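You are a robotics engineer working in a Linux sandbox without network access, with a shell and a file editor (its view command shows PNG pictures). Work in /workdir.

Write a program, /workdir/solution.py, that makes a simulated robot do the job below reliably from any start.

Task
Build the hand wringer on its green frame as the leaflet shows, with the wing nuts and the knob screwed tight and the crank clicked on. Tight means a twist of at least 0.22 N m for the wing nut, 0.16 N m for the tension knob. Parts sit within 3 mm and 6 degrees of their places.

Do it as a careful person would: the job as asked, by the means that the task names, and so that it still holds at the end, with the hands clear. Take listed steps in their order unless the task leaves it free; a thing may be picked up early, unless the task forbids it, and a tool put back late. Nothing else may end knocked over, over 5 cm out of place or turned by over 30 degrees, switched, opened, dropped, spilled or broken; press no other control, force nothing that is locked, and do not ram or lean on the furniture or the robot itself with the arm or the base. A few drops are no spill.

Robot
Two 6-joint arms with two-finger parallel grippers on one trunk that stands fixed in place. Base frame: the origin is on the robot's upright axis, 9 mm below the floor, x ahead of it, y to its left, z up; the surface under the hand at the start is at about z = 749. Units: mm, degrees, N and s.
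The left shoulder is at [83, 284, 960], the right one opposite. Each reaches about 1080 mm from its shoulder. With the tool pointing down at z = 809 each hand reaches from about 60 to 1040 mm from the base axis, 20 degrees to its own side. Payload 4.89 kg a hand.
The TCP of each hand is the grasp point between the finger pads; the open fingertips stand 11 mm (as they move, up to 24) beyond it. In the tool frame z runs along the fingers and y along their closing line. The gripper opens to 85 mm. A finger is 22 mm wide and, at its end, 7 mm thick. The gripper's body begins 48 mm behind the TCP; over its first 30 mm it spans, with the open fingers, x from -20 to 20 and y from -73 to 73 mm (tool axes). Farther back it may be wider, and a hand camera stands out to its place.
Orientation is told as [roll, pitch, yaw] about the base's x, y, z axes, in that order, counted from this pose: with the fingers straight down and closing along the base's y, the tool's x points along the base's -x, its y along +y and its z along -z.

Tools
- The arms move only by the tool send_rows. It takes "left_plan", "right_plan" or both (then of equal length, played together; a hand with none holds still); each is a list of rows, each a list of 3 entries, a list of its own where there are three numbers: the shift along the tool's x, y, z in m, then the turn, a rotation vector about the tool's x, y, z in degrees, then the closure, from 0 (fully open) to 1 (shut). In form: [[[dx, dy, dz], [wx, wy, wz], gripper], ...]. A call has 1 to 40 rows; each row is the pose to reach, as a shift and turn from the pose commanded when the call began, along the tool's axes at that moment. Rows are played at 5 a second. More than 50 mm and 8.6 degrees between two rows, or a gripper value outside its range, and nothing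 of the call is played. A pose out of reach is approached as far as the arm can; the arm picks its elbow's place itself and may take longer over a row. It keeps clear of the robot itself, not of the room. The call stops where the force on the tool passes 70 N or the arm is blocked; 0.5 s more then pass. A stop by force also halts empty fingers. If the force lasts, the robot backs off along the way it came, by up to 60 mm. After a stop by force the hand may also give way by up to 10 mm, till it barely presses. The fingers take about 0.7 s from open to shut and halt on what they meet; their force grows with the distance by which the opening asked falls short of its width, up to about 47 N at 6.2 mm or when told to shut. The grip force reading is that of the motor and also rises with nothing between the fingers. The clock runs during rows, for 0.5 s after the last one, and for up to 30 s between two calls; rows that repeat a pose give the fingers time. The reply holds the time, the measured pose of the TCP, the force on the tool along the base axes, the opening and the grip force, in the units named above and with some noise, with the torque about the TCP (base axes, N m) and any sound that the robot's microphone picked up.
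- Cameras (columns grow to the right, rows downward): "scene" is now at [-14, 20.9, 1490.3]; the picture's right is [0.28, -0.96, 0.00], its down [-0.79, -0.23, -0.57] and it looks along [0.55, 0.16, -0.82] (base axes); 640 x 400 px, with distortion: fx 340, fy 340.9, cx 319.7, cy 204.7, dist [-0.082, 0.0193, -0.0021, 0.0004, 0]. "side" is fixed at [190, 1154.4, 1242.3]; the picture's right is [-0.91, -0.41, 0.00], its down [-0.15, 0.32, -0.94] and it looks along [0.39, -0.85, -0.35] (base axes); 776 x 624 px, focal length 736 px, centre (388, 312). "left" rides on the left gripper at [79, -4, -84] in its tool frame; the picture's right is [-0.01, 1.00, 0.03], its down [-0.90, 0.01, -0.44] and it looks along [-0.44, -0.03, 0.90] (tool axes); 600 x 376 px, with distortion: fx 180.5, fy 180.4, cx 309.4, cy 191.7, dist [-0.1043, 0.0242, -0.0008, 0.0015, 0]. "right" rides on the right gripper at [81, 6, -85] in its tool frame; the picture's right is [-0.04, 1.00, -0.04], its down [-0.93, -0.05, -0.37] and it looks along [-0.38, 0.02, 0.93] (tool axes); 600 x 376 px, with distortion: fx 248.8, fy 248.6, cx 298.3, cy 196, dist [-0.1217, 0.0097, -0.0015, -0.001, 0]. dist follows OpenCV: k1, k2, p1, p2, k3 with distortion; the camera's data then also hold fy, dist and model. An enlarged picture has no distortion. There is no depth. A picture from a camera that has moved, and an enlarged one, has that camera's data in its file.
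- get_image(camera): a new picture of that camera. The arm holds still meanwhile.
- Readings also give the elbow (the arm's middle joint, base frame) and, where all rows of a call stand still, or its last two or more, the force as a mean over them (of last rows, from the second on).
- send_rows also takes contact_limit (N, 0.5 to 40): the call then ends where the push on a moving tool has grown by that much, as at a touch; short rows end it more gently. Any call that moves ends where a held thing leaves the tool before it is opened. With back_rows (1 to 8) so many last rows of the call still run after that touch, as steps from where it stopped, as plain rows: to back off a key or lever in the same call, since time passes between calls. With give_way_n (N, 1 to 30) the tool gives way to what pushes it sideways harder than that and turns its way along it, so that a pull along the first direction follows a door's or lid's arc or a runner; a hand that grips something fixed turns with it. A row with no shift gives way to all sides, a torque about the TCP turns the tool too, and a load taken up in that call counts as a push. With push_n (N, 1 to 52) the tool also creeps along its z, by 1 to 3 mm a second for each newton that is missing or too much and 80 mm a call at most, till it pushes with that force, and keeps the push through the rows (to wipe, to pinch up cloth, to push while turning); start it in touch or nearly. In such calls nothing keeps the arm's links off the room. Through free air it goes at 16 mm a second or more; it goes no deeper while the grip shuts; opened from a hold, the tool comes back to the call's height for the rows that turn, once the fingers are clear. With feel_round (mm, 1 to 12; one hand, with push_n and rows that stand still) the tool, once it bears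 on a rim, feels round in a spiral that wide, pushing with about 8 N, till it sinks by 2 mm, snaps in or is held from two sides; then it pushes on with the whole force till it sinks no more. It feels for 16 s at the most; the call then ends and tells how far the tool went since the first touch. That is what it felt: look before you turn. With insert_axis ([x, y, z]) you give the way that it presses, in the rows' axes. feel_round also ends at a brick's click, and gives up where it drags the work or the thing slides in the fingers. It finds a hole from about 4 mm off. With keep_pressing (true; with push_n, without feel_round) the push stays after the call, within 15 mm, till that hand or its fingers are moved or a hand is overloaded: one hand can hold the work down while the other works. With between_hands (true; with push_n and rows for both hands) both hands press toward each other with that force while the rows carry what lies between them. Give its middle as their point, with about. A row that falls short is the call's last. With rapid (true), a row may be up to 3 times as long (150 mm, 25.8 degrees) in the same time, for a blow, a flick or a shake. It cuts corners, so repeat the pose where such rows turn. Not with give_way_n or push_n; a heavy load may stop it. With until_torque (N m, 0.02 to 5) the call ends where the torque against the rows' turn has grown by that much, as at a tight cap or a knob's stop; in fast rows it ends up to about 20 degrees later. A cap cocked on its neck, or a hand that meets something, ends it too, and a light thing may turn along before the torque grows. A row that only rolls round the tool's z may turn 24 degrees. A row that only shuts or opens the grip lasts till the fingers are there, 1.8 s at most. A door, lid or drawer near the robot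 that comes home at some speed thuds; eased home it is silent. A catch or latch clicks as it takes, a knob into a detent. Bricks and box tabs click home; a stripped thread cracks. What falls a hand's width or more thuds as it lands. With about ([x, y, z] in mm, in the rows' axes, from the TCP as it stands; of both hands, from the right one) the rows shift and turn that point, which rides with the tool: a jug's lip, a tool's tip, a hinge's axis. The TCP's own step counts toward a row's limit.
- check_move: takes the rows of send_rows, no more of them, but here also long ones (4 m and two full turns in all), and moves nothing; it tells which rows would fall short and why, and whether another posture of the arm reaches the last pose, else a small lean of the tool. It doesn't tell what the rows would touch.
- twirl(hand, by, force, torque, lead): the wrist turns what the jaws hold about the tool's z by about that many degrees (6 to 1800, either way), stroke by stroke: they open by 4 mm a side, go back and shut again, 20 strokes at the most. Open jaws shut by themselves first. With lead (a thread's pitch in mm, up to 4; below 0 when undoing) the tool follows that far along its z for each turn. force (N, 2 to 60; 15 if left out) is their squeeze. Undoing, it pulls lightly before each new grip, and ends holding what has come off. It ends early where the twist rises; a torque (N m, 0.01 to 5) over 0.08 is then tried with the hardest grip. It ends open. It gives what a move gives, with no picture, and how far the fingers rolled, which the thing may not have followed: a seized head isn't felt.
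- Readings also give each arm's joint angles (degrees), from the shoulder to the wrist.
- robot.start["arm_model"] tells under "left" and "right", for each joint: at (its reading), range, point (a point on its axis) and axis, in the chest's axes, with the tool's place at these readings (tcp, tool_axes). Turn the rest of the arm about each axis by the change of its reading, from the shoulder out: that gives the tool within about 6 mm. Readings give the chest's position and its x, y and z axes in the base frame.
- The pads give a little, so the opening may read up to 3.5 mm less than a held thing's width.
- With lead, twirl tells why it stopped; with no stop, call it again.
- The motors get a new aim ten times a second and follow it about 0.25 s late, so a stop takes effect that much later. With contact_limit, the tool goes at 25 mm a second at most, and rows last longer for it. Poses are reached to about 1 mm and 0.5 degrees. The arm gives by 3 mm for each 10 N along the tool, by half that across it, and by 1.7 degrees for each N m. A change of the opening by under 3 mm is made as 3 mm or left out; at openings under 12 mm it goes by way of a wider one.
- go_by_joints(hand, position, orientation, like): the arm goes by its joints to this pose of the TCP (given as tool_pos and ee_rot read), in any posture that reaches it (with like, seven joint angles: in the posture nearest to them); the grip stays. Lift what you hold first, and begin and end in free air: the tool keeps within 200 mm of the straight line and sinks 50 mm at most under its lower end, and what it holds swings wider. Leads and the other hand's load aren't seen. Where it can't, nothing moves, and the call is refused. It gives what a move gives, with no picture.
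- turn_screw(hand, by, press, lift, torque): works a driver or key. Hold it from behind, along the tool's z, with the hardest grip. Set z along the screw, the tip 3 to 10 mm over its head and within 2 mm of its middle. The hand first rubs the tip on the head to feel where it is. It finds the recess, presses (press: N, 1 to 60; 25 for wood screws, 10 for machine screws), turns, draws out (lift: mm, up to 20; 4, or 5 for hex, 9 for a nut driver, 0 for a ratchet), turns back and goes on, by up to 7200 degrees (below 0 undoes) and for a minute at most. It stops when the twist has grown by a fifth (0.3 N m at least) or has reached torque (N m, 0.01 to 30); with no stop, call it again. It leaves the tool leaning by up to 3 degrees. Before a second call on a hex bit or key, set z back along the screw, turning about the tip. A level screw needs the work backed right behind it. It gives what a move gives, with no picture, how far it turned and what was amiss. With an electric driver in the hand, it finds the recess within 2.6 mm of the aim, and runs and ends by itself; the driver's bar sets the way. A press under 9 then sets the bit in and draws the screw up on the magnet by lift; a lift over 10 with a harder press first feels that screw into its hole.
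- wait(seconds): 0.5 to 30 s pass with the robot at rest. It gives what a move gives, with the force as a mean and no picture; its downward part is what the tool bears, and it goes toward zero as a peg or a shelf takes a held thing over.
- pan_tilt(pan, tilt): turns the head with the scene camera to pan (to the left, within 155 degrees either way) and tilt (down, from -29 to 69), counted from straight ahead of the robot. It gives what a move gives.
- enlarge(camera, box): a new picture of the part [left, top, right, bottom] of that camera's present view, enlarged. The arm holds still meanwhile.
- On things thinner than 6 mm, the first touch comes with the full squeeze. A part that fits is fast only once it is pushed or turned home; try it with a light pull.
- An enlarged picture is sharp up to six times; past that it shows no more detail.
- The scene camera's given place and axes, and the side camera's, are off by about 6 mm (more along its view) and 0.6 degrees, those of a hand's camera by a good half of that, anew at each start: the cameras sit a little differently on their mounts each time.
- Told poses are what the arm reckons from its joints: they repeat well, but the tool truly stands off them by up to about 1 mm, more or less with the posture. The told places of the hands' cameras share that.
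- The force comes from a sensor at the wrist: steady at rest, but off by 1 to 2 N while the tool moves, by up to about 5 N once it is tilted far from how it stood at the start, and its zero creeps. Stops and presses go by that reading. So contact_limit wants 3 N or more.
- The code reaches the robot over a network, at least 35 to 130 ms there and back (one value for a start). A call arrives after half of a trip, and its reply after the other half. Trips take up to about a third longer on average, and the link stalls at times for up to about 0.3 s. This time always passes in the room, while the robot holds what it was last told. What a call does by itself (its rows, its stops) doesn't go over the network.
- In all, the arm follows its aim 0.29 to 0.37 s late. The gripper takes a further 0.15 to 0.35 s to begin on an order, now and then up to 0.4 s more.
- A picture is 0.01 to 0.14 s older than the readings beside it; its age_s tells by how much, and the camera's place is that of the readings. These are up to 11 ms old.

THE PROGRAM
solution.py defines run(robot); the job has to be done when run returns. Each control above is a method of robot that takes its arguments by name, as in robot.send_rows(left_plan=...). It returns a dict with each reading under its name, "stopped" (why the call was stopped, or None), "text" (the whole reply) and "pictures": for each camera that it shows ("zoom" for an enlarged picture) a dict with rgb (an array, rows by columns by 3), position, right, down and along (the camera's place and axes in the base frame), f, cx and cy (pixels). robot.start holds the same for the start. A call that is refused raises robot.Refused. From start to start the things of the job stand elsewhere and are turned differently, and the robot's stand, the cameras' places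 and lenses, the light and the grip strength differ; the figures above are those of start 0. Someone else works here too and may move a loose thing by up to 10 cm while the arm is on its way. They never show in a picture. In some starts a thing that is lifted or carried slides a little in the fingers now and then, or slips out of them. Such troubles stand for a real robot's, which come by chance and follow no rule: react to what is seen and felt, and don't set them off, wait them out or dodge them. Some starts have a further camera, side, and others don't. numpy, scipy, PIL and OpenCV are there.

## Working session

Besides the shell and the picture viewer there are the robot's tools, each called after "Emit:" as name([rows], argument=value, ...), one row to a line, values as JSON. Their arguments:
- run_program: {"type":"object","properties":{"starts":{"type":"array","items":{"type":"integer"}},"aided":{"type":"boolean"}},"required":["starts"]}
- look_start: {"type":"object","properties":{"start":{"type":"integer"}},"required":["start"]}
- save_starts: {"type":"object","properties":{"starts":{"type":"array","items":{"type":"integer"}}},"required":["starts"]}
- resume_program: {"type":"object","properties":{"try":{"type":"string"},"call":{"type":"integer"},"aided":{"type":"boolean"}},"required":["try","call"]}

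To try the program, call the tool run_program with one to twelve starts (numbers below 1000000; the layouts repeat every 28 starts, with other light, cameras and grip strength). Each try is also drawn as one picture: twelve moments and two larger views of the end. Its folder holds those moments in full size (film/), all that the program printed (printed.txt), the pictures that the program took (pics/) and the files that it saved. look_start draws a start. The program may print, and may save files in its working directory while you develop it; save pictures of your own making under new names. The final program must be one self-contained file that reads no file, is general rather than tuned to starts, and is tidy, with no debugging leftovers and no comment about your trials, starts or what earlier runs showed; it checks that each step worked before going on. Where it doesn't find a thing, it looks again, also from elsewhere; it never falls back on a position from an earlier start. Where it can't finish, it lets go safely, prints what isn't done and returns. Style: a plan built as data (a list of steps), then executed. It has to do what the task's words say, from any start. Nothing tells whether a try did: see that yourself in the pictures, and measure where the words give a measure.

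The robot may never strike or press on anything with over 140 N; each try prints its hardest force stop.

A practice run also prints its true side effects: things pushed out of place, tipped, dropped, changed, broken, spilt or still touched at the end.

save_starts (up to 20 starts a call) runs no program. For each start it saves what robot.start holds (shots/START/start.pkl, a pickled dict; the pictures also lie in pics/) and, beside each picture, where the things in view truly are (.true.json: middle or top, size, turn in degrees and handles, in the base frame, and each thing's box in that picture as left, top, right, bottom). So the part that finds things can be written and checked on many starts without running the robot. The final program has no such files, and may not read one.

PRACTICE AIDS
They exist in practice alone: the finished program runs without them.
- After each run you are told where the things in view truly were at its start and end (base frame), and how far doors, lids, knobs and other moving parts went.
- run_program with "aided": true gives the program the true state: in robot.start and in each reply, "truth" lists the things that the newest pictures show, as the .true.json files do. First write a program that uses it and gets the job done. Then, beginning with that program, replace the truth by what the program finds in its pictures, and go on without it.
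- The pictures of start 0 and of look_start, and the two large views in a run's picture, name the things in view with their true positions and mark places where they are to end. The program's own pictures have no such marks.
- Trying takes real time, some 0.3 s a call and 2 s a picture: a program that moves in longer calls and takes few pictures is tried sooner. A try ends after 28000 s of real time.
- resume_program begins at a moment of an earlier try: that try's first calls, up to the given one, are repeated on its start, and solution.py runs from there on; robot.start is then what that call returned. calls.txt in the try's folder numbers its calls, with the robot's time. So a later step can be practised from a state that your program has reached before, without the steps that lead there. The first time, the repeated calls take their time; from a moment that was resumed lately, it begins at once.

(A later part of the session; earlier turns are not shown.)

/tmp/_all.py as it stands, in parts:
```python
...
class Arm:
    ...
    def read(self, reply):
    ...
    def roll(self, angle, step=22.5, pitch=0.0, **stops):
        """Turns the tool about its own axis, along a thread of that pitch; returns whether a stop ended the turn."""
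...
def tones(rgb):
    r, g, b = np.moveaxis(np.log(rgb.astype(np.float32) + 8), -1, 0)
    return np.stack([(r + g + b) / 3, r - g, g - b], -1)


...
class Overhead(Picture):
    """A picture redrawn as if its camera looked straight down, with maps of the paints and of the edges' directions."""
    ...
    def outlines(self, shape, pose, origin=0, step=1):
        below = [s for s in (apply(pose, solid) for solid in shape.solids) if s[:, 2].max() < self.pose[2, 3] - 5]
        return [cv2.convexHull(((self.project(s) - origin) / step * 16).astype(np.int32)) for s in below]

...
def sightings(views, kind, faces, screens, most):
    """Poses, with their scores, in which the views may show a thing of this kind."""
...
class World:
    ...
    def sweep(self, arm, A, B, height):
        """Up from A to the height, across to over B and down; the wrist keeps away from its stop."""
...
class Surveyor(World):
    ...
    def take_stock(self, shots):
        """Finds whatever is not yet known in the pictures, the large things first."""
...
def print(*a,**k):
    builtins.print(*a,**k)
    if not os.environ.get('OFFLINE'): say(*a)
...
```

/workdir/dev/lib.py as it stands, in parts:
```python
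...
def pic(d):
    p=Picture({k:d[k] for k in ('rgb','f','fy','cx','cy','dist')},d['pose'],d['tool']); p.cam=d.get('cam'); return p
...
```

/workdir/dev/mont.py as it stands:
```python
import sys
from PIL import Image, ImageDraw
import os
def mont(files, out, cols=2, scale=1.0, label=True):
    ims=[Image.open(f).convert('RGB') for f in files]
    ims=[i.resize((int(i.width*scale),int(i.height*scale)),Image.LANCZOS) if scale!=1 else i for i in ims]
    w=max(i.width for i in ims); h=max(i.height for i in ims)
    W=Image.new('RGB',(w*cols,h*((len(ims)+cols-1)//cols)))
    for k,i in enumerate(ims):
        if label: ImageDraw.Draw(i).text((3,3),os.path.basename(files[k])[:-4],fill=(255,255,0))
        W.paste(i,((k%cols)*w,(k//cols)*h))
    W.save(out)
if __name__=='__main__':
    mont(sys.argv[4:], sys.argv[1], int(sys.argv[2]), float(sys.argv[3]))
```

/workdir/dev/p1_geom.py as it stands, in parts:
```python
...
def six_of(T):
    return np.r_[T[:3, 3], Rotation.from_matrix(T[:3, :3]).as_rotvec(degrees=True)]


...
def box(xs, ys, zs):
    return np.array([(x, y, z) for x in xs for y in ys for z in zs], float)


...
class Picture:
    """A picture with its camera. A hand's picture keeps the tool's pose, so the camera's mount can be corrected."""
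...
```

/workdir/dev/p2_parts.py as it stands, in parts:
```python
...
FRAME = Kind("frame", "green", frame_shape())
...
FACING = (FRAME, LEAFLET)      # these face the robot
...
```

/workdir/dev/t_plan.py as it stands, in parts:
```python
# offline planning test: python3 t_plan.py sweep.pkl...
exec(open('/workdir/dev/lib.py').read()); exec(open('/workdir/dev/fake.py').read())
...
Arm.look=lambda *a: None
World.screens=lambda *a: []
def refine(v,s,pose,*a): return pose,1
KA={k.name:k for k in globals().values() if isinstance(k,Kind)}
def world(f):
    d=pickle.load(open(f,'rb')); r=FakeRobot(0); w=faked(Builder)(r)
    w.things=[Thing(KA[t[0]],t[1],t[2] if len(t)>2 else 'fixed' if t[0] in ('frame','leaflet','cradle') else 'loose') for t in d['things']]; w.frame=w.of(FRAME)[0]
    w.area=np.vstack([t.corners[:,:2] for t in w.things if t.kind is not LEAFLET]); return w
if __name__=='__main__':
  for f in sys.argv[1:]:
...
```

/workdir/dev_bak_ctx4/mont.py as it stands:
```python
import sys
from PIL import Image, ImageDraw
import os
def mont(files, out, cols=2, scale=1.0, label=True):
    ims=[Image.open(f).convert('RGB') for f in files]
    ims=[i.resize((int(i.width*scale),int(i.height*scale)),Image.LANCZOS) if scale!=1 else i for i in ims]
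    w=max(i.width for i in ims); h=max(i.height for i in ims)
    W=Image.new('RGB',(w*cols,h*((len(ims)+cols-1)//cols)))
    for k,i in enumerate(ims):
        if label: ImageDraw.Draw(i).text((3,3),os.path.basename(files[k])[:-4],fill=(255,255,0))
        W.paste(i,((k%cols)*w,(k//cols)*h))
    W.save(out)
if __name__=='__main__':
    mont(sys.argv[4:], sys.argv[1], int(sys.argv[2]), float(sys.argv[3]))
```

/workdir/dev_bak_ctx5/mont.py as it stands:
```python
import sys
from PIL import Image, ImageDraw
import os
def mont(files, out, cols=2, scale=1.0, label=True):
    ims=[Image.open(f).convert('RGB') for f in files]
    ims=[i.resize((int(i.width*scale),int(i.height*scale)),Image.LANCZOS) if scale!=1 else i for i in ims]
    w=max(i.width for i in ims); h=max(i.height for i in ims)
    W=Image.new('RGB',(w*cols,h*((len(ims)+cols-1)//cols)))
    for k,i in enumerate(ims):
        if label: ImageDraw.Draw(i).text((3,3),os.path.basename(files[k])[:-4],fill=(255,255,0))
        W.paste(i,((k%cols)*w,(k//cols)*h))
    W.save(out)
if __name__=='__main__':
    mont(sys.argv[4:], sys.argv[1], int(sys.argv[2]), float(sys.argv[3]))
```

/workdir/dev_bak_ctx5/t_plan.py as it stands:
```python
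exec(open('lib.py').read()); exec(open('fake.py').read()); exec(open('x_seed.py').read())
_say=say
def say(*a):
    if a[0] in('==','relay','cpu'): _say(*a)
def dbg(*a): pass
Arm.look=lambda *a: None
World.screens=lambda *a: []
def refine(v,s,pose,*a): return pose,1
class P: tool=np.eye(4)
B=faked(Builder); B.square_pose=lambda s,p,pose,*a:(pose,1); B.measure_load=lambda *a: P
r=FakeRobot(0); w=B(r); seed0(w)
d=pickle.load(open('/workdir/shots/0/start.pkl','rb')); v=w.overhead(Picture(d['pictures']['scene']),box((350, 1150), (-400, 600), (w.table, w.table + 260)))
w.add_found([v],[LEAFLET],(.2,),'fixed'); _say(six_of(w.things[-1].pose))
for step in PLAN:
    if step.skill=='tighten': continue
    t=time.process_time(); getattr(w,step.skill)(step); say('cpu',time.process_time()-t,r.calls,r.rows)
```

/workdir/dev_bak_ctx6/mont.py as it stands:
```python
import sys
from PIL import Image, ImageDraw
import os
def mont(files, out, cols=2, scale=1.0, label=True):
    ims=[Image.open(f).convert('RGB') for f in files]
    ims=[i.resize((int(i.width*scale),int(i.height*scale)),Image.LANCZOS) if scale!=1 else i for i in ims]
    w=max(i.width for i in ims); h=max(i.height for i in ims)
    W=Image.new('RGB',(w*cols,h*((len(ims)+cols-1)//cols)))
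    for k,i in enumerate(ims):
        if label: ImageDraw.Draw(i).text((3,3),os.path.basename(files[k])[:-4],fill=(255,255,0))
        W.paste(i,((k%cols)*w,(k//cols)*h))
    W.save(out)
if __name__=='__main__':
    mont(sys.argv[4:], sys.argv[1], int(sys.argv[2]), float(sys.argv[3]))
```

Emit:
run_program(starts=[200,201,202,203,204,206,207,208], aided=true)

```text
start 200: the program ran to its end; ended at 1524 s after 741 calls; force stops 0; side effects: none; picture: runs/031_start200/film.png
truly, at the start (base frame, mm): drip pan middle [448.0, 164.0, 758.0], turned -106.0 degrees; pale bearing block middle [355.0, 509.0, 758.0], turned -123.0 degrees; dark bearing block middle [376.0, -91.0, 764.0], turned 20.0 degrees; coil spring middle [340.0, 2.0, 761.0], turned 130.0 degrees; feed board middle [517.0, -215.0, 753.0], turned 165.0 degrees; pale bearing block middle [683.0, 93.0, 758.0], turned 149.0 degrees; dark bearing block middle [744.0, 283.0, 764.0], turned 68.0 degrees; coil spring middle [648.0, -42.0, 761.0], turned -151.0 degrees; feed board middle [479.0, -347.0, 753.0], turned 164.0 degrees; grey roller middle [608.0, 635.0, 777.0], turned -94.0 degrees; white roller middle [613.0, 554.0, 777.0], turned -94.0 degrees; pressure bar middle [591.0, 431.0, 753.0], turned 15.0 degrees; top bridge middle [342.0, 156.0, 757.0], turned -91.0 degrees; gear guard middle [433.0, 316.0, 801.0], turned -23.0 degrees; wing nut middle [487.0, -2.0, 756.0], turned -151.0 degrees; wing nut middle [493.0, 59.0, 756.0], turned -31.0 degrees
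truly, at the end (base frame, mm): drip pan middle [581.0, 170.0, 766.0], turned 89.0 degrees; pale bearing block middle [583.0, 275.0, 816.0], turned -91.0 degrees; dark bearing block middle [579.0, 65.0, 891.0], turned 89.0 degrees; coil spring middle [584.0, 274.0, 911.0], turned 130.0 degrees; feed board middle [642.0, 168.0, 833.0], turned 89.0 degrees; pale bearing block middle [579.0, 65.0, 816.0], turned -91.0 degrees; dark bearing block middle [584.0, 275.0, 891.0], turned 89.0 degrees; coil spring middle [578.0, 65.0, 911.0], turned -175.0 degrees; feed board middle [521.0, 171.0, 833.0], turned -91.0 degrees; grey roller middle [582.0, 168.0, 828.0], turned -1.0 degrees; white roller middle [582.0, 178.0, 874.0], turned -1.0 degrees; pressure bar middle [581.0, 170.0, 931.0], turned -91.0 degrees; top bridge middle [581.0, 169.0, 955.0], turned -91.0 degrees; gear guard middle [584.0, 302.0, 851.0], turned -91.0 degrees; wing nut middle [605.0, 64.0, 968.0], turned 126.0 degrees; wing nut middle [557.0, 275.0, 968.0], turned 116.0 degrees
Fitting the gear guard: the gear guard slipped from the fingers.
Fitting the gear guard: the gear guard does not go in as it is held.
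Fitting the crank: the crank slipped from the fingers.
The wringer is built.

start 201: the program ran to its end; ended at 1742 s after 760 calls; force stops 0; side effects: wj wr screw on the floor; picture: runs/031_start201/film.png
truly, at the start (base frame, mm): drip pan middle [466.0, 215.0, 757.0], turned 92.0 degrees; pale bearing block middle [315.0, -352.0, 757.0], turned -33.0 degrees; dark bearing block middle [381.0, -20.0, 763.0], turned -30.0 degrees; coil spring middle [384.0, -139.0, 760.0], turned 46.0 degrees; feed board middle [565.0, -168.0, 752.0], turned 6.0 degrees; pale bearing block middle [669.0, 55.0, 757.0], turned -14.0 degrees; dark bearing block middle [556.0, 347.0, 763.0], turned -16.0 degrees; coil spring middle [449.0, 70.0, 760.0], turned -21.0 degrees; feed board middle [719.0, 362.0, 752.0], turned 146.0 degrees; grey roller middle [456.0, 583.0, 777.0], turned -91.0 degrees; white roller middle [472.0, 504.0, 777.0], turned -91.0 degrees; pressure bar middle [497.0, -313.0, 752.0], turned 172.0 degrees; top bridge middle [356.0, 155.0, 756.0], turned -94.0 degrees; gear guard middle [361.0, 357.0, 800.0], turned 159.0 degrees; wing nut middle [413.0, -107.0, 755.0], turned -170.0 degrees; wing nut middle [309.0, -79.0, 755.0], turned 6.0 degrees
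truly, at the end (base frame, mm): drip pan middle [573.0, 136.0, 765.0], turned -95.0 degrees; pale bearing block middle [581.0, 242.0, 815.0], turned -94.0 degrees; dark bearing block middle [564.0, 32.0, 891.0], turned -94.0 degrees; coil spring middle [564.0, 32.0, 911.0], turned 29.0 degrees; feed board middle [633.0, 132.0, 832.0], turned 86.0 degrees; pale bearing block middle [564.0, 32.0, 815.0], turned -94.0 degrees; dark bearing block middle [581.0, 242.0, 891.0], turned 86.0 degrees; coil spring middle [580.0, 242.0, 911.0], turned 20.0 degrees; feed board middle [512.0, 141.0, 832.0], turned 86.0 degrees; grey roller middle [574.0, 135.0, 828.0], turned -4.0 degrees; white roller middle [574.0, 145.0, 873.0], turned -4.0 degrees; pressure bar middle [573.0, 136.0, 931.0], turned -94.0 degrees; top bridge middle [573.0, 137.0, 954.0], turned -94.0 degrees; gear guard middle [584.0, 269.0, 850.0], turned -94.0 degrees; wing nut middle [555.0, 243.0, 967.0], turned -69.0 degrees; wing nut middle [591.0, 30.0, 967.0], turned -99.0 degrees
Fitting the coil spring: the coil spring does not show in its place.
Fitting the wing nut: the fingers did not close on the wing nut.
Fitting the wing nut: the fingers did not close on the wing nut.
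Fitting the tension knob: the tension knob slipped from the fingers.
Fitting the tension knob: no tension knob is in sight.
Fitting the tension knob: no tension knob is in sight.
Fitting the tension knob: no tension knob is in sight.
Fitting the tension knob: no tension knob is in sight.
SKIPPED tension knob
The wringer is built.

start 202: the program ran to its end; ended at 19 s after 12 calls; force stops 0; side effects: none; picture: runs/031_start202/film.png
truly, at the start (base frame, mm): drip pan middle [477.0, 152.0, 756.0], turned 106.0 degrees; pale bearing block middle [366.0, 74.0, 756.0], turned 138.0 degrees; dark bearing block middle [633.0, 23.0, 762.0], turned 115.0 degrees; coil spring middle [315.0, 549.0, 759.0], turned 44.0 degrees; feed board middle [483.0, -82.0, 751.0], turned 4.0 degrees; pale bearing block middle [449.0, 340.0, 756.0], turned 7.0 degrees; dark bearing block middle [413.0, 29.0, 762.0], turned 153.0 degrees; coil spring middle [663.0, -26.0, 759.0], turned 43.0 degrees; feed board middle [531.0, 448.0, 751.0], turned -17.0 degrees; grey roller middle [518.0, 581.0, 775.0], turned 111.0 degrees; white roller middle [480.0, 652.0, 775.0], turned 111.0 degrees; pressure bar middle [621.0, -225.0, 751.0], turned 59.0 degrees; top bridge middle [329.0, 250.0, 755.0], turned -93.0 degrees; gear guard middle [346.0, 417.0, 799.0], turned -141.0 degrees; wing nut middle [444.0, -233.0, 754.0], turned -19.0 degrees; wing nut middle [325.0, -31.0, 754.0], turned 39.0 degrees
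truly, at the end (base frame, mm): drip pan middle [477.0, 152.0, 756.0], turned 106.0 degrees; pale bearing block middle [366.0, 74.0, 756.0], turned 138.0 degrees; dark bearing block middle [633.0, 23.0, 762.0], turned 115.0 degrees; coil spring middle [315.0, 549.0, 759.0], turned 44.0 degrees; feed board middle [483.0, -82.0, 751.0], turned 4.0 degrees; pale bearing block middle [449.0, 340.0, 756.0], turned 7.0 degrees; dark bearing block middle [413.0, 29.0, 762.0], turned 153.0 degrees; coil spring middle [663.0, -26.0, 759.0], turned 43.0 degrees; feed board middle [531.0, 448.0, 751.0], turned -17.0 degrees; grey roller middle [518.0, 581.0, 775.0], turned 111.0 degrees; white roller middle [480.0, 652.0, 775.0], turned 111.0 degrees; pressure bar middle [621.0, -225.0, 751.0], turned 59.0 degrees; top bridge middle [329.0, 250.0, 755.0], turned -93.0 degrees; gear guard middle [346.0, 417.0, 799.0], turned -141.0 degrees; wing nut middle [444.0, -233.0, 754.0], turned -19.0 degrees; wing nut middle [325.0, -31.0, 754.0], turned 39.0 degrees
Looking round: the frame is not in sight.
Not fitted: drip pan, pale bearing block, pale bearing block, grey roller, white roller, dark bearing block, dark bearing block, coil spring, coil spring, pressure bar, gear guard, top bridge, wing nut, wing nut, tension knob, feed board, feed board, crank.

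start 203: the program ran to its end; ended at 1181 s after 551 calls; force stops 0; side effects: none; picture: runs/031_start203/film.png
truly, at the start (base frame, mm): drip pan middle [608.0, 129.0, 755.0], turned -94.0 degrees; pale bearing block middle [791.0, -33.0, 756.0], turned 98.0 degrees; dark bearing block middle [519.0, 475.0, 761.0], turned -43.0 degrees; coil spring middle [653.0, 243.0, 758.0], turned -65.0 degrees; feed board middle [738.0, 345.0, 750.0], turned -167.0 degrees; pale bearing block middle [506.0, -105.0, 756.0], turned -171.0 degrees; dark bearing block middle [741.0, -40.0, 761.0], turned -162.0 degrees; coil spring middle [617.0, 3.0, 758.0], turned 33.0 degrees; feed board middle [530.0, 196.0, 750.0], turned -87.0 degrees; grey roller middle [742.0, 471.0, 775.0], turned 68.0 degrees; white roller middle [762.0, 549.0, 775.0], turned 68.0 degrees; pressure bar middle [707.0, -206.0, 750.0], turned 168.0 degrees; top bridge middle [689.0, -333.0, 754.0], turned -12.0 degrees; gear guard middle [527.0, 379.0, 798.0], turned 111.0 degrees; wing nut middle [669.0, 131.0, 753.0], turned 47.0 degrees; wing nut middle [463.0, -333.0, 753.0], turned -149.0 degrees
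truly, at the end (base frame, mm): drip pan middle [735.0, 120.0, 763.0], turned 86.0 degrees; pale bearing block middle [726.0, 15.0, 814.0], turned 86.0 degrees; dark bearing block middle [743.0, 225.0, 889.0], turned -94.0 degrees; coil spring middle [727.0, 15.0, 909.0], turned -53.0 degrees; feed board middle [674.0, 124.0, 830.0], turned 86.0 degrees; pale bearing block middle [742.0, 225.0, 814.0], turned -94.0 degrees; dark bearing block middle [727.0, 15.0, 889.0], turned 86.0 degrees; coil spring middle [743.0, 225.0, 909.0], turned -10.0 degrees; feed board middle [795.0, 115.0, 830.0], turned -94.0 degrees; grey roller middle [735.0, 118.0, 826.0], turned -4.0 degrees; white roller middle [735.0, 128.0, 872.0], turned -4.0 degrees; pressure bar middle [734.0, 120.0, 929.0], turned 86.0 degrees; top bridge middle [734.0, 120.0, 952.0], turned 85.0 degrees; gear guard middle [745.0, 251.0, 848.0], turned -94.0 degrees; wing nut middle [669.0, 131.0, 753.0], turned 47.0 degrees; wing nut middle [716.0, 226.0, 965.0], turned -11.0 degrees
Fitting the coil spring: the coil spring has to be taken in another way.
Fitting the coil spring: the coil spring does not show in its place.
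Fitting the wing nut: there is no room to take the wing nut.
Fitting the wing nut: there is no room to take the wing nut.
Fitting the wing nut: there is no room to take the wing nut.
Fitting the wing nut: there is no room to take the wing nut.
SKIPPED wing nut
The wringer is built.

start 204: the program crashed; ended at 832 s after 372 calls; force stops 0; side effects: none; picture: runs/031_start204/film.png
truly, at the start (base frame, mm): drip pan middle [543.0, 204.0, 759.0], turned -88.0 degrees; pale bearing block middle [422.0, -402.0, 760.0], turned -94.0 degrees; dark bearing block middle [460.0, -355.0, 765.0], turned 37.0 degrees; coil spring middle [509.0, 7.0, 762.0], turned -98.0 degrees; feed board middle [578.0, -276.0, 754.0], turned 20.0 degrees; pale bearing block middle [428.0, 392.0, 760.0], turned 79.0 degrees; dark bearing block middle [473.0, -4.0, 765.0], turned -165.0 degrees; coil spring middle [735.0, 11.0, 762.0], turned -13.0 degrees; feed board middle [633.0, 333.0, 754.0], turned 167.0 degrees; grey roller middle [636.0, 424.0, 779.0], turned 83.0 degrees; white roller middle [637.0, 505.0, 779.0], turned 83.0 degrees; pressure bar middle [647.0, -384.0, 754.0], turned 21.0 degrees; top bridge middle [433.0, 146.0, 758.0], turned -91.0 degrees; gear guard middle [739.0, 588.0, 802.0], turned 24.0 degrees; wing nut middle [413.0, -126.0, 757.0], turned -133.0 degrees; wing nut middle [447.0, 346.0, 757.0], turned 19.0 degrees
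truly, at the end (base frame, mm): drip pan middle [631.0, 100.0, 767.0], turned -93.0 degrees; pale bearing block middle [622.0, -6.0, 818.0], turned -94.0 degrees; dark bearing block middle [636.0, 203.0, 893.0], turned 86.0 degrees; coil spring middle [635.0, 202.0, 913.0], turned -81.0 degrees; feed board middle [578.0, -276.0, 754.0], turned 20.0 degrees; pale bearing block middle [636.0, 204.0, 818.0], turned 86.0 degrees; dark bearing block middle [623.0, -6.0, 893.0], turned 86.0 degrees; coil spring middle [623.0, -6.0, 913.0], turned -9.0 degrees; feed board middle [633.0, 333.0, 754.0], turned 167.0 degrees; grey roller middle [630.0, 96.0, 830.0], turned -4.0 degrees; white roller middle [631.0, 104.0, 876.0], turned -4.0 degrees; pressure bar middle [630.0, 98.0, 933.0], turned 87.0 degrees; top bridge middle [629.0, 98.0, 956.0], turned -94.0 degrees; gear guard middle [638.0, 231.0, 852.0], turned -93.0 degrees; wing nut middle [649.0, -8.0, 976.0], turned -176.0 degrees; wing nut middle [610.0, 205.0, 969.0], turned 83.0 degrees
Fitting the coil spring: the coil spring has to be taken in another way.
Traceback (most recent call last):
  File "solution.py", line 2135, in run
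    while steps and (builder.perform(steps[0]) or skipped(builder, steps[0])):
                     ~~~~~~~~~~~~~~~^^^^^^^^^^
  File "solution.py", line 2093, in perform
    getattr(self, step.secure)(step, thing)
    ~~~~~~~~~~~~~~~~~~~~~~~~~~^^^^^^^^^^^^^
  File "solution.py", line 1964, in tighten
    arm.roll(-period * ((168 - arm.spin) // period))
    ~~~~~~~~^^^^^^^^^^^^^^^^^^^^^^^^^^^^^^^^^^^^^^^^
  File "solution.py", line 790, in roll
    for turns in np.array_split(np.full(count, angle / count), math.ceil(count / 40)):
                                               ~~~~~~^~~~~~~
ZeroDivisionError: float division by zero

start 206: the program did not end by itself; ended at 76 s after 35 calls; force stops 0; side effects: none; picture: runs/031_start206/film.png
truly, at the start (base frame, mm): drip pan middle [593.0, 278.0, 752.0], turned -86.0 degrees; pale bearing block middle [460.0, -10.0, 752.0], turned 86.0 degrees; dark bearing block middle [618.0, 487.0, 758.0], turned -45.0 degrees; coil spring middle [546.0, 146.0, 755.0], turned -111.0 degrees; feed board middle [675.0, -89.0, 747.0], turned 8.0 degrees; pale bearing block middle [765.0, -181.0, 752.0], turned -119.0 degrees; dark bearing block middle [506.0, 590.0, 758.0], turned 155.0 degrees; coil spring middle [495.0, 73.0, 755.0], turned -86.0 degrees; feed board middle [657.0, -282.0, 747.0], turned -174.0 degrees; grey roller middle [764.0, 624.0, 772.0], turned 102.0 degrees; white roller middle [738.0, 701.0, 772.0], turned 102.0 degrees; pressure bar middle [767.0, 447.0, 747.0], turned -20.0 degrees; top bridge middle [483.0, 230.0, 751.0], turned -92.0 degrees; gear guard middle [496.0, 382.0, 795.0], turned -81.0 degrees; wing nut middle [653.0, 51.0, 750.0], turned 163.0 degrees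; wing nut middle [467.0, -248.0, 750.0], turned -148.0 degrees
truly, at the end (base frame, mm): drip pan middle [593.0, 278.0, 752.0], turned -86.0 degrees; pale bearing block middle [460.0, -10.0, 752.0], turned 86.0 degrees; dark bearing block middle [618.0, 487.0, 758.0], turned -45.0 degrees; coil spring middle [546.0, 146.0, 755.0], turned -111.0 degrees; feed board middle [675.0, -89.0, 747.0], turned 8.0 degrees; pale bearing block middle [765.0, -181.0, 752.0], turned -119.0 degrees; dark bearing block middle [506.0, 590.0, 758.0], turned 155.0 degrees; coil spring middle [495.0, 73.0, 755.0], turned -86.0 degrees; feed board middle [657.0, -282.0, 747.0], turned -174.0 degrees; grey roller middle [764.0, 624.0, 772.0], turned 102.0 degrees; white roller middle [738.0, 701.0, 772.0], turned 102.0 degrees; pressure bar middle [767.0, 447.0, 747.0], turned -20.0 degrees; top bridge middle [483.0, 230.0, 751.0], turned -92.0 degrees; gear guard middle [496.0, 382.0, 795.0], turned -81.0 degrees; wing nut middle [653.0, 51.0, 750.0], turned 163.0 degrees; wing nut middle [467.0, -248.0, 750.0], turned -148.0 degrees

start 207: the program ran to its end; ended at 1244 s after 566 calls; force stops 0; side effects: none; picture: runs/031_start207/film.png
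truly, at the start (base frame, mm): drip pan middle [479.0, 221.0, 756.0], turned 97.0 degrees; pale bearing block middle [479.0, -209.0, 756.0], turned -58.0 degrees; dark bearing block middle [495.0, 352.0, 762.0], turned 132.0 degrees; coil spring middle [685.0, 180.0, 759.0], turned -8.0 degrees; feed board middle [595.0, -114.0, 751.0], turned 7.0 degrees; pale bearing block middle [391.0, 77.0, 756.0], turned -42.0 degrees; dark bearing block middle [478.0, 34.0, 762.0], turned 115.0 degrees; coil spring middle [471.0, -307.0, 759.0], turned 14.0 degrees; feed board middle [619.0, -193.0, 751.0], turned 5.0 degrees; grey roller middle [559.0, 596.0, 776.0], turned 79.0 degrees; white roller middle [562.0, 677.0, 776.0], turned 78.0 degrees; pressure bar middle [623.0, 443.0, 751.0], turned -171.0 degrees; top bridge middle [364.0, 245.0, 755.0], turned -86.0 degrees; gear guard middle [448.0, 459.0, 799.0], turned -159.0 degrees; wing nut middle [357.0, 424.0, 754.0], turned -106.0 degrees; wing nut middle [545.0, 188.0, 753.0], turned 115.0 degrees
truly, at the end (base frame, mm): drip pan middle [599.0, 227.0, 764.0], turned -88.0 degrees; pale bearing block middle [602.0, 123.0, 814.0], turned -88.0 degrees; dark bearing block middle [602.0, 123.0, 890.0], turned -88.0 degrees; coil spring middle [601.0, 124.0, 910.0], turned 119.0 degrees; feed board middle [658.0, 230.0, 831.0], turned -88.0 degrees; pale bearing block middle [595.0, 333.0, 814.0], turned -88.0 degrees; dark bearing block middle [595.0, 333.0, 890.0], turned 92.0 degrees; coil spring middle [594.0, 332.0, 910.0], turned 58.0 degrees; feed board middle [538.0, 225.0, 831.0], turned 92.0 degrees; grey roller middle [599.0, 226.0, 826.0], turned 2.0 degrees; white roller middle [599.0, 235.0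, 872.0], turned 2.0 degrees; pressure bar middle [599.0, 228.0, 930.0], turned 92.0 degrees; top bridge middle [598.0, 227.0, 953.0], turned -88.0 degrees; gear guard middle [594.0, 360.0, 849.0], turned -88.0 degrees; wing nut middle [568.0, 331.0, 966.0], turned -62.0 degrees; wing nut middle [545.0, 188.0, 753.0], turned 115.0 degrees
Fitting the coil spring: the coil spring has to be taken in another way.
Fitting the wing nut: there is no room to take the wing nut.
Fitting the wing nut: there is no room to take the wing nut.
Fitting the wing nut: there is no room to take the wing nut.
Fitting the wing nut: there is no room to take the wing nut.
SKIPPED wing nut
Fitting the feed board: the fingers did not close on the feed board.
The wringer is built.

start 208: the program ran to its end; ended at 1223 s after 579 calls; force stops 0; side effects: none; picture: runs/031_start208/film.png
truly, at the start (base frame, mm): drip pan middle [546.0, 256.0, 761.0], turned -85.0 degrees; pale bearing block middle [395.0, -232.0, 761.0], turned -93.0 degrees; dark bearing block middle [531.0, 409.0, 767.0], turned 47.0 degrees; coil spring middle [507.0, -243.0, 764.0], turned -73.0 degrees; feed board middle [671.0, -135.0, 756.0], turned 6.0 degrees; pale bearing block middle [450.0, 40.0, 761.0], turned 83.0 degrees; dark bearing block middle [596.0, 478.0, 767.0], turned 40.0 degrees; coil spring middle [516.0, 110.0, 764.0], turned -11.0 degrees; feed board middle [637.0, -272.0, 756.0], turned -41.0 degrees; grey roller middle [683.0, 605.0, 780.0], turned 80.0 degrees; white roller middle [687.0, 685.0, 780.0], turned 80.0 degrees; pressure bar middle [748.0, 483.0, 756.0], turned 173.0 degrees; top bridge middle [443.0, 220.0, 760.0], turned -93.0 degrees; gear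 guard middle [770.0, 405.0, 804.0], turned 51.0 degrees; wing nut middle [456.0, -12.0, 759.0], turned 133.0 degrees; wing nut middle [530.0, 69.0, 759.0], turned -24.0 degrees
truly, at the end (base frame, mm): drip pan middle [666.0, 229.0, 769.0], turned 86.0 degrees; pale bearing block middle [672.0, 334.0, 819.0], turned -94.0 degrees; dark bearing block middle [672.0, 334.0, 894.0], turned 86.0 degrees; coil spring middle [658.0, 125.0, 914.0], turned -87.0 degrees; feed board middle [605.0, 232.0, 836.0], turned 86.0 degrees; pale bearing block middle [658.0, 125.0, 819.0], turned 86.0 degrees; dark bearing block middle [658.0, 125.0, 894.0], turned 86.0 degrees; coil spring middle [671.0, 334.0, 914.0], turned -5.0 degrees; feed board middle [724.0, 225.0, 836.0], turned -94.0 degrees; grey roller middle [666.0, 227.0, 831.0], turned -4.0 degrees; white roller middle [666.0, 236.0, 877.0], turned -4.0 degrees; pressure bar middle [665.0, 230.0, 934.0], turned 86.0 degrees; top bridge middle [665.0, 228.0, 958.0], turned -93.0 degrees; gear guard middle [674.0, 361.0, 854.0], turned -93.0 degrees; wing nut middle [685.0, 122.0, 971.0], turned -97.0 degrees; wing nut middle [646.0, 335.0, 971.0], turned 111.0 degrees
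Fitting the wing nut: stopped in row 1 (right hand): the held thing left the tool; the commanded pose is now the measured one.
Fitting the wing nut: the wing nut is not where it was.
Fitting the tension knob: the left arm fell short.
Fitting the tension knob: no hand gets over the tension knob.
Fitting the tension knob: no hand gets over the tension knob.
Fitting the tension knob: no hand gets over the tension knob.
Fitting the tension knob: no hand gets over the tension knob.
SKIPPED tension knob
Fitting the feed board: the feed board slipped from the fingers.
The wringer is built.
```

```bash
cd /workdir
tail -5 runs/031_start206/calls.txt; cat runs/031_start206/log.txt | cut -c1-200; cat runs/031_start206/printed.txt | tail; free -m; ls runs/031_start202/pics
```

```text
31 71.1 s enlarge
32 74.3 s send_rows
33 74.4 s enlarge
34 76.4 s send_rows
35 76.5 s enlarge
frame view left 0.8 0 [709.5  251.93 741.49  -0.73   0.42  -3.88]
frame view left 0.91 0 [708.78 259.51 742.97   0.23  -0.57  -4.09]
frame view left 0.85 0 [705.42 258.57 741.76   0.5   -0.26  -3.87]
frame view left 0.86 0 [705.35 252.69 742.57   0.05   0.79  -4.09]
frame view right 0.91 0 [710.51 250.77 744.11  -0.05  -0.36  -3.96]
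frame view right 0.9 0 [710.19 251.8  745.22  -0.07  -0.22  -3.87]
frame view right 0.91 0 [704.25 254.   745.48  -0.25   0.02  -3.83]
frame view right 0.89 0 [703.1  253.69 744.22  -0.32   0.    -3.95]
calibrated [-1.19  3.71  3.19  0.59 -0.26 -0.21  0.23 -0.77  6.36 -0.06  0.11  0.29] 0.21 [708.17 255.79 740.21   0.     0.    -3.97]
leaflet [(np.float64(0.78), array([859.58, -35.82,  -7.92]))]
survey [] []
SURVEY 35 76.4 115 31
               total        used        free      shared  buff/cache   available
Mem:            3984         339        3648          13         220        3644
Swap:              0           0           0
000_left.json
000_left.png
000_right.json
000_right.png
000_scene.json
000_scene.png
000_side.json
000_side.png
005_scene.json
005_scene.png
007_scene.json
007_scene.png
009_scene.json
009_scene.png
```

```bash
cd /workdir; dmesg 2>/dev/null | tail -5 | cut -c1-220; cat /sys/fs/cgroup/memory.events 2>/dev/null; cat /sys/fs/cgroup/memory.peak 2>/dev/null; R=runs/031_start202/pics; python3 dev/mont.py /tmp/m.png 2 1 $R/000_scene.png $R/005_scene.png $R/000_left.png $R/009_scene.png
```

```text
(no output)
```

View /tmp/m.png

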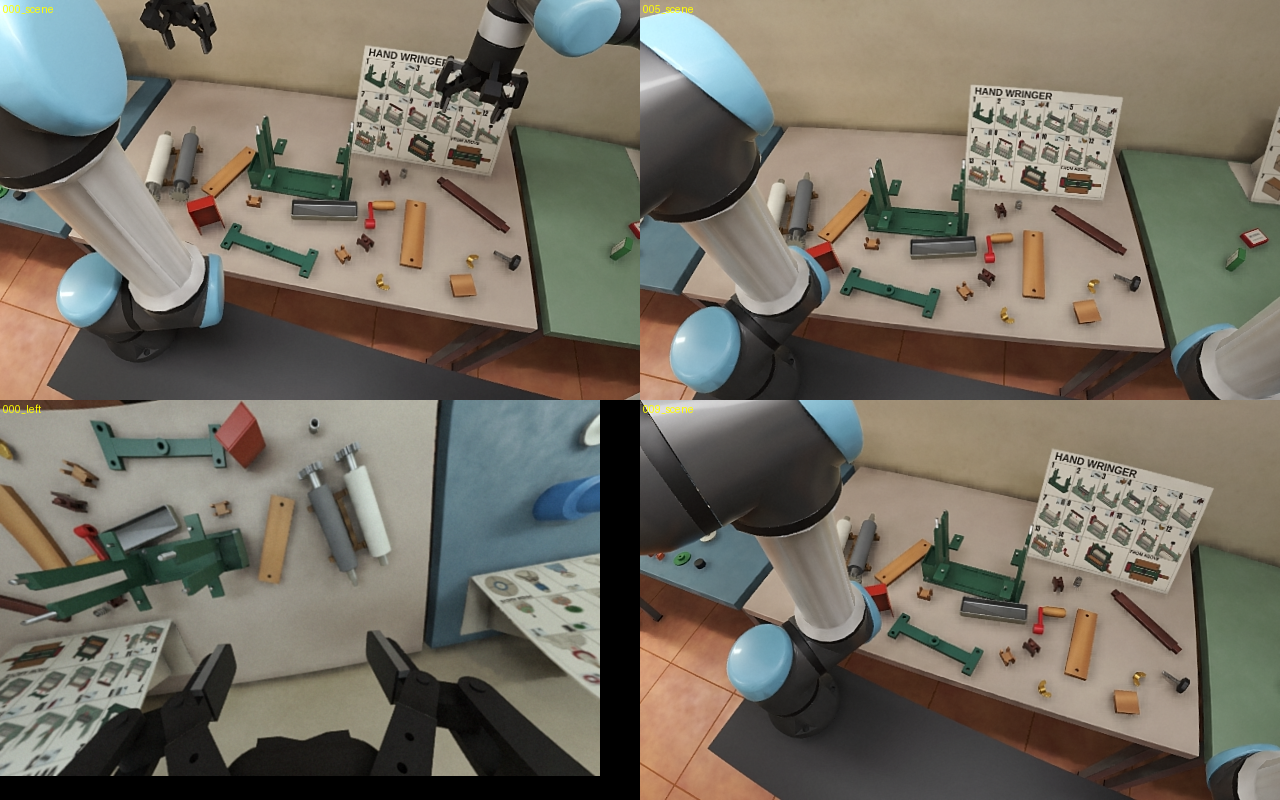

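```bash
cd /workdir/dev; cat > /tmp/d1.py <<'EOF'
exec(open('lib.py').read())
space = box((350, 1150), (-400, 600), (745, 745 + 260))
ims=[]
for f in sorted(glob.glob('../runs/03[01]_start*/pics/005_scene.png'))+sorted(glob.glob('../runs/019_start*/pics/005_scene.png')):
    d=json.load(open(f[:-3]+'json')); d['rgb']=np.array(Image.open(f).convert('RGB'))
    v=Overhead(Picture(d),space,[])
    S=sightings([v],FRAME,FRAME.faces,[],3); s,T=max(S,key=lambda s:s[0]) if S else (0,np.eye(4))
    c=tones(cv2.GaussianBlur(v.rgb,(0,0),.7)); m=np.zeros(v.open.shape,np.uint8)
    for o in v.outlines(FRAME.shape,T): cv2.fillConvexPoly(m,o,1,shift=4)
    m=cv2.erode(m,None); tb=np.median(c[v.maps['table']>.15],axis=0)
    print(f.split('/')[2],[round(float(s),2) for s,_ in S],six_of(T)[[0,1,5]].round(),(np.median(c[m>0],axis=0)-tb).round(2),tb.round(2))
    if '202' in f: Image.fromarray(np.hstack([v.rgb,np.dstack([v.maps['green'],v.maps['table']*4,v.top*.5]).clip(0,1)*255]).astype(np.uint8)).save('/tmp/m.png')
EOF
python3 /tmp/d1.py 2>&1 | grep -v Warn
cat > /tmp/d2.py <<'EOF'
import sys,resource; sys.argv=['x']
exec(open('t_plan.py').read().replace("__name__=='__main__'","False").replace("World.screens=","_x=").replace("def refine(","def _r("))
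w=world('../runs/031_start206/state_cal.pkl'); w.things=[t for t in w.things if t.kind in FACING]
d=pickle.load(open('../runs/031_start206/sweep.pkl','rb'))
print(resource.getrusage(0).ru_maxrss/1e3)
w.take_stock([(pic(p),w.arms[0]) for p in d['pics'] if p['cam']!='scene'])
print(resource.getrusage(0).ru_maxrss/1e3,len(w.things),time.process_time())
EOF
python3 /tmp/d2.py
```

```text
030_start31 [0.56, 0.56, 0.1] [560. 160.  -6.] [-0.84 -0.52  0.16] [5.3  0.01 0.18]
030_start32 [0.07, 0.64] [582. 161.  -2.] [-0.84 -0.42  0.05] [4.79 0.01 0.13]
030_start33 [0.64, 0.45, 0.12] [560. 129.  -4.] [-0.83 -0.53  0.14] [5.01 0.07 0.06]
030_start37 [0.59, 0.16, 0.62] [816. 129.   3.] [-0.9  -0.51  0.1 ] [5.23 0.06 0.13]
031_start200 [0.69, 0.42, 0.69] [580. 169.  -1.] [-0.81 -0.45  0.08] [5.   0.09 0.1 ]
031_start201 [0.63, 0.63, 0.1] [570. 136.  -5.] [-0.84 -0.49  0.16] [5.1  0.   0.13]
031_start202 [0.13, 0.14] [ 929. -175.   -2.] [ 0.08 -0.06 -0.07] [5.   0.1  0.16]
031_start203 [0.68, 0.47] [724. 126.  -4.] [-0.71 -0.45  0.02] [ 4.96 -0.04 -0.04]
031_start204 [0.66, 0.66, 0.1] [637. 103.  -4.] [-0.8  -0.48  0.09] [4.89 0.09 0.16]
031_start206 [0.57, 0.23, 0.25] [677. 246.  -8.] [-0.76 -0.48  0.07] [4.9  0.15 0.16]
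031_start207 [0.66, 0.09] [601. 222.   1.] [-0.75 -0.58  0.04] [ 5.11 -0.1  -0.01]
031_start208 [0.63, 0.22, 0.63] [674. 248.  -3.] [-1.04 -0.41  0.08] [5.08 0.09 0.1 ]
019_start113 [0.49, 0.19, 0.53] [710.  54.   6.] [-0.61 -0.42 -0.02] [4.94 0.05 0.24]
019_start114 [0.66, 0.21] [540. 225.  -2.] [-0.85 -0.45  0.03] [4.97 0.14 0.19]
019_start115 [0.66, 0.65, 0.11] [573. 171.  -4.] [-0.9  -0.46 -0.02] [5.17 0.03 0.23]
019_start116 [0.67, 0.35, 0.67] [580. 165.  -1.] [-1.03 -0.46  0.13] [5.03 0.08 0.08]
019_start117 [0.63, 0.14, 0.1] [575. 147.  -4.] [-0.88 -0.55  0.07] [5.02 0.12 0.26]
019_start118 [0.62, 0.19, 0.22] [547. 213.   4.] [-0.91 -0.59  0.14] [5.13 0.1  0.08]
019_start119 [0.63, 0.35, 0.64] [741. 133.  -4.] [-0.96 -0.37  0.11] [5.02 0.07 0.15]
019_start120 [0.67, 0.55, 0.11] [625.  99.  -3.] [-0.97 -0.55  0.04] [5.08 0.04 0.16]
019_start121 [0.62, 0.61, 0.61] [795. 133.   2.] [-0.72 -0.41  0.08] [4.95 0.13 0.04]
019_start122 [0.68, 0.24, 0.25] [707. 267.  -4.] [-0.78 -0.48  0.03] [4.96 0.04 0.1 ]
019_start123 [0.66, 0.22, 0.38] [593. 231.   2.] [-0.78 -0.46  0.09] [5.32 0.   0.15]
019_start124 [0.67, 0.24, 0.67] [669. 238.  -3.] [-0.69 -0.39  0.09] [4.96 0.08 0.1 ]
125.432
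689.28 22 28.107061405
```

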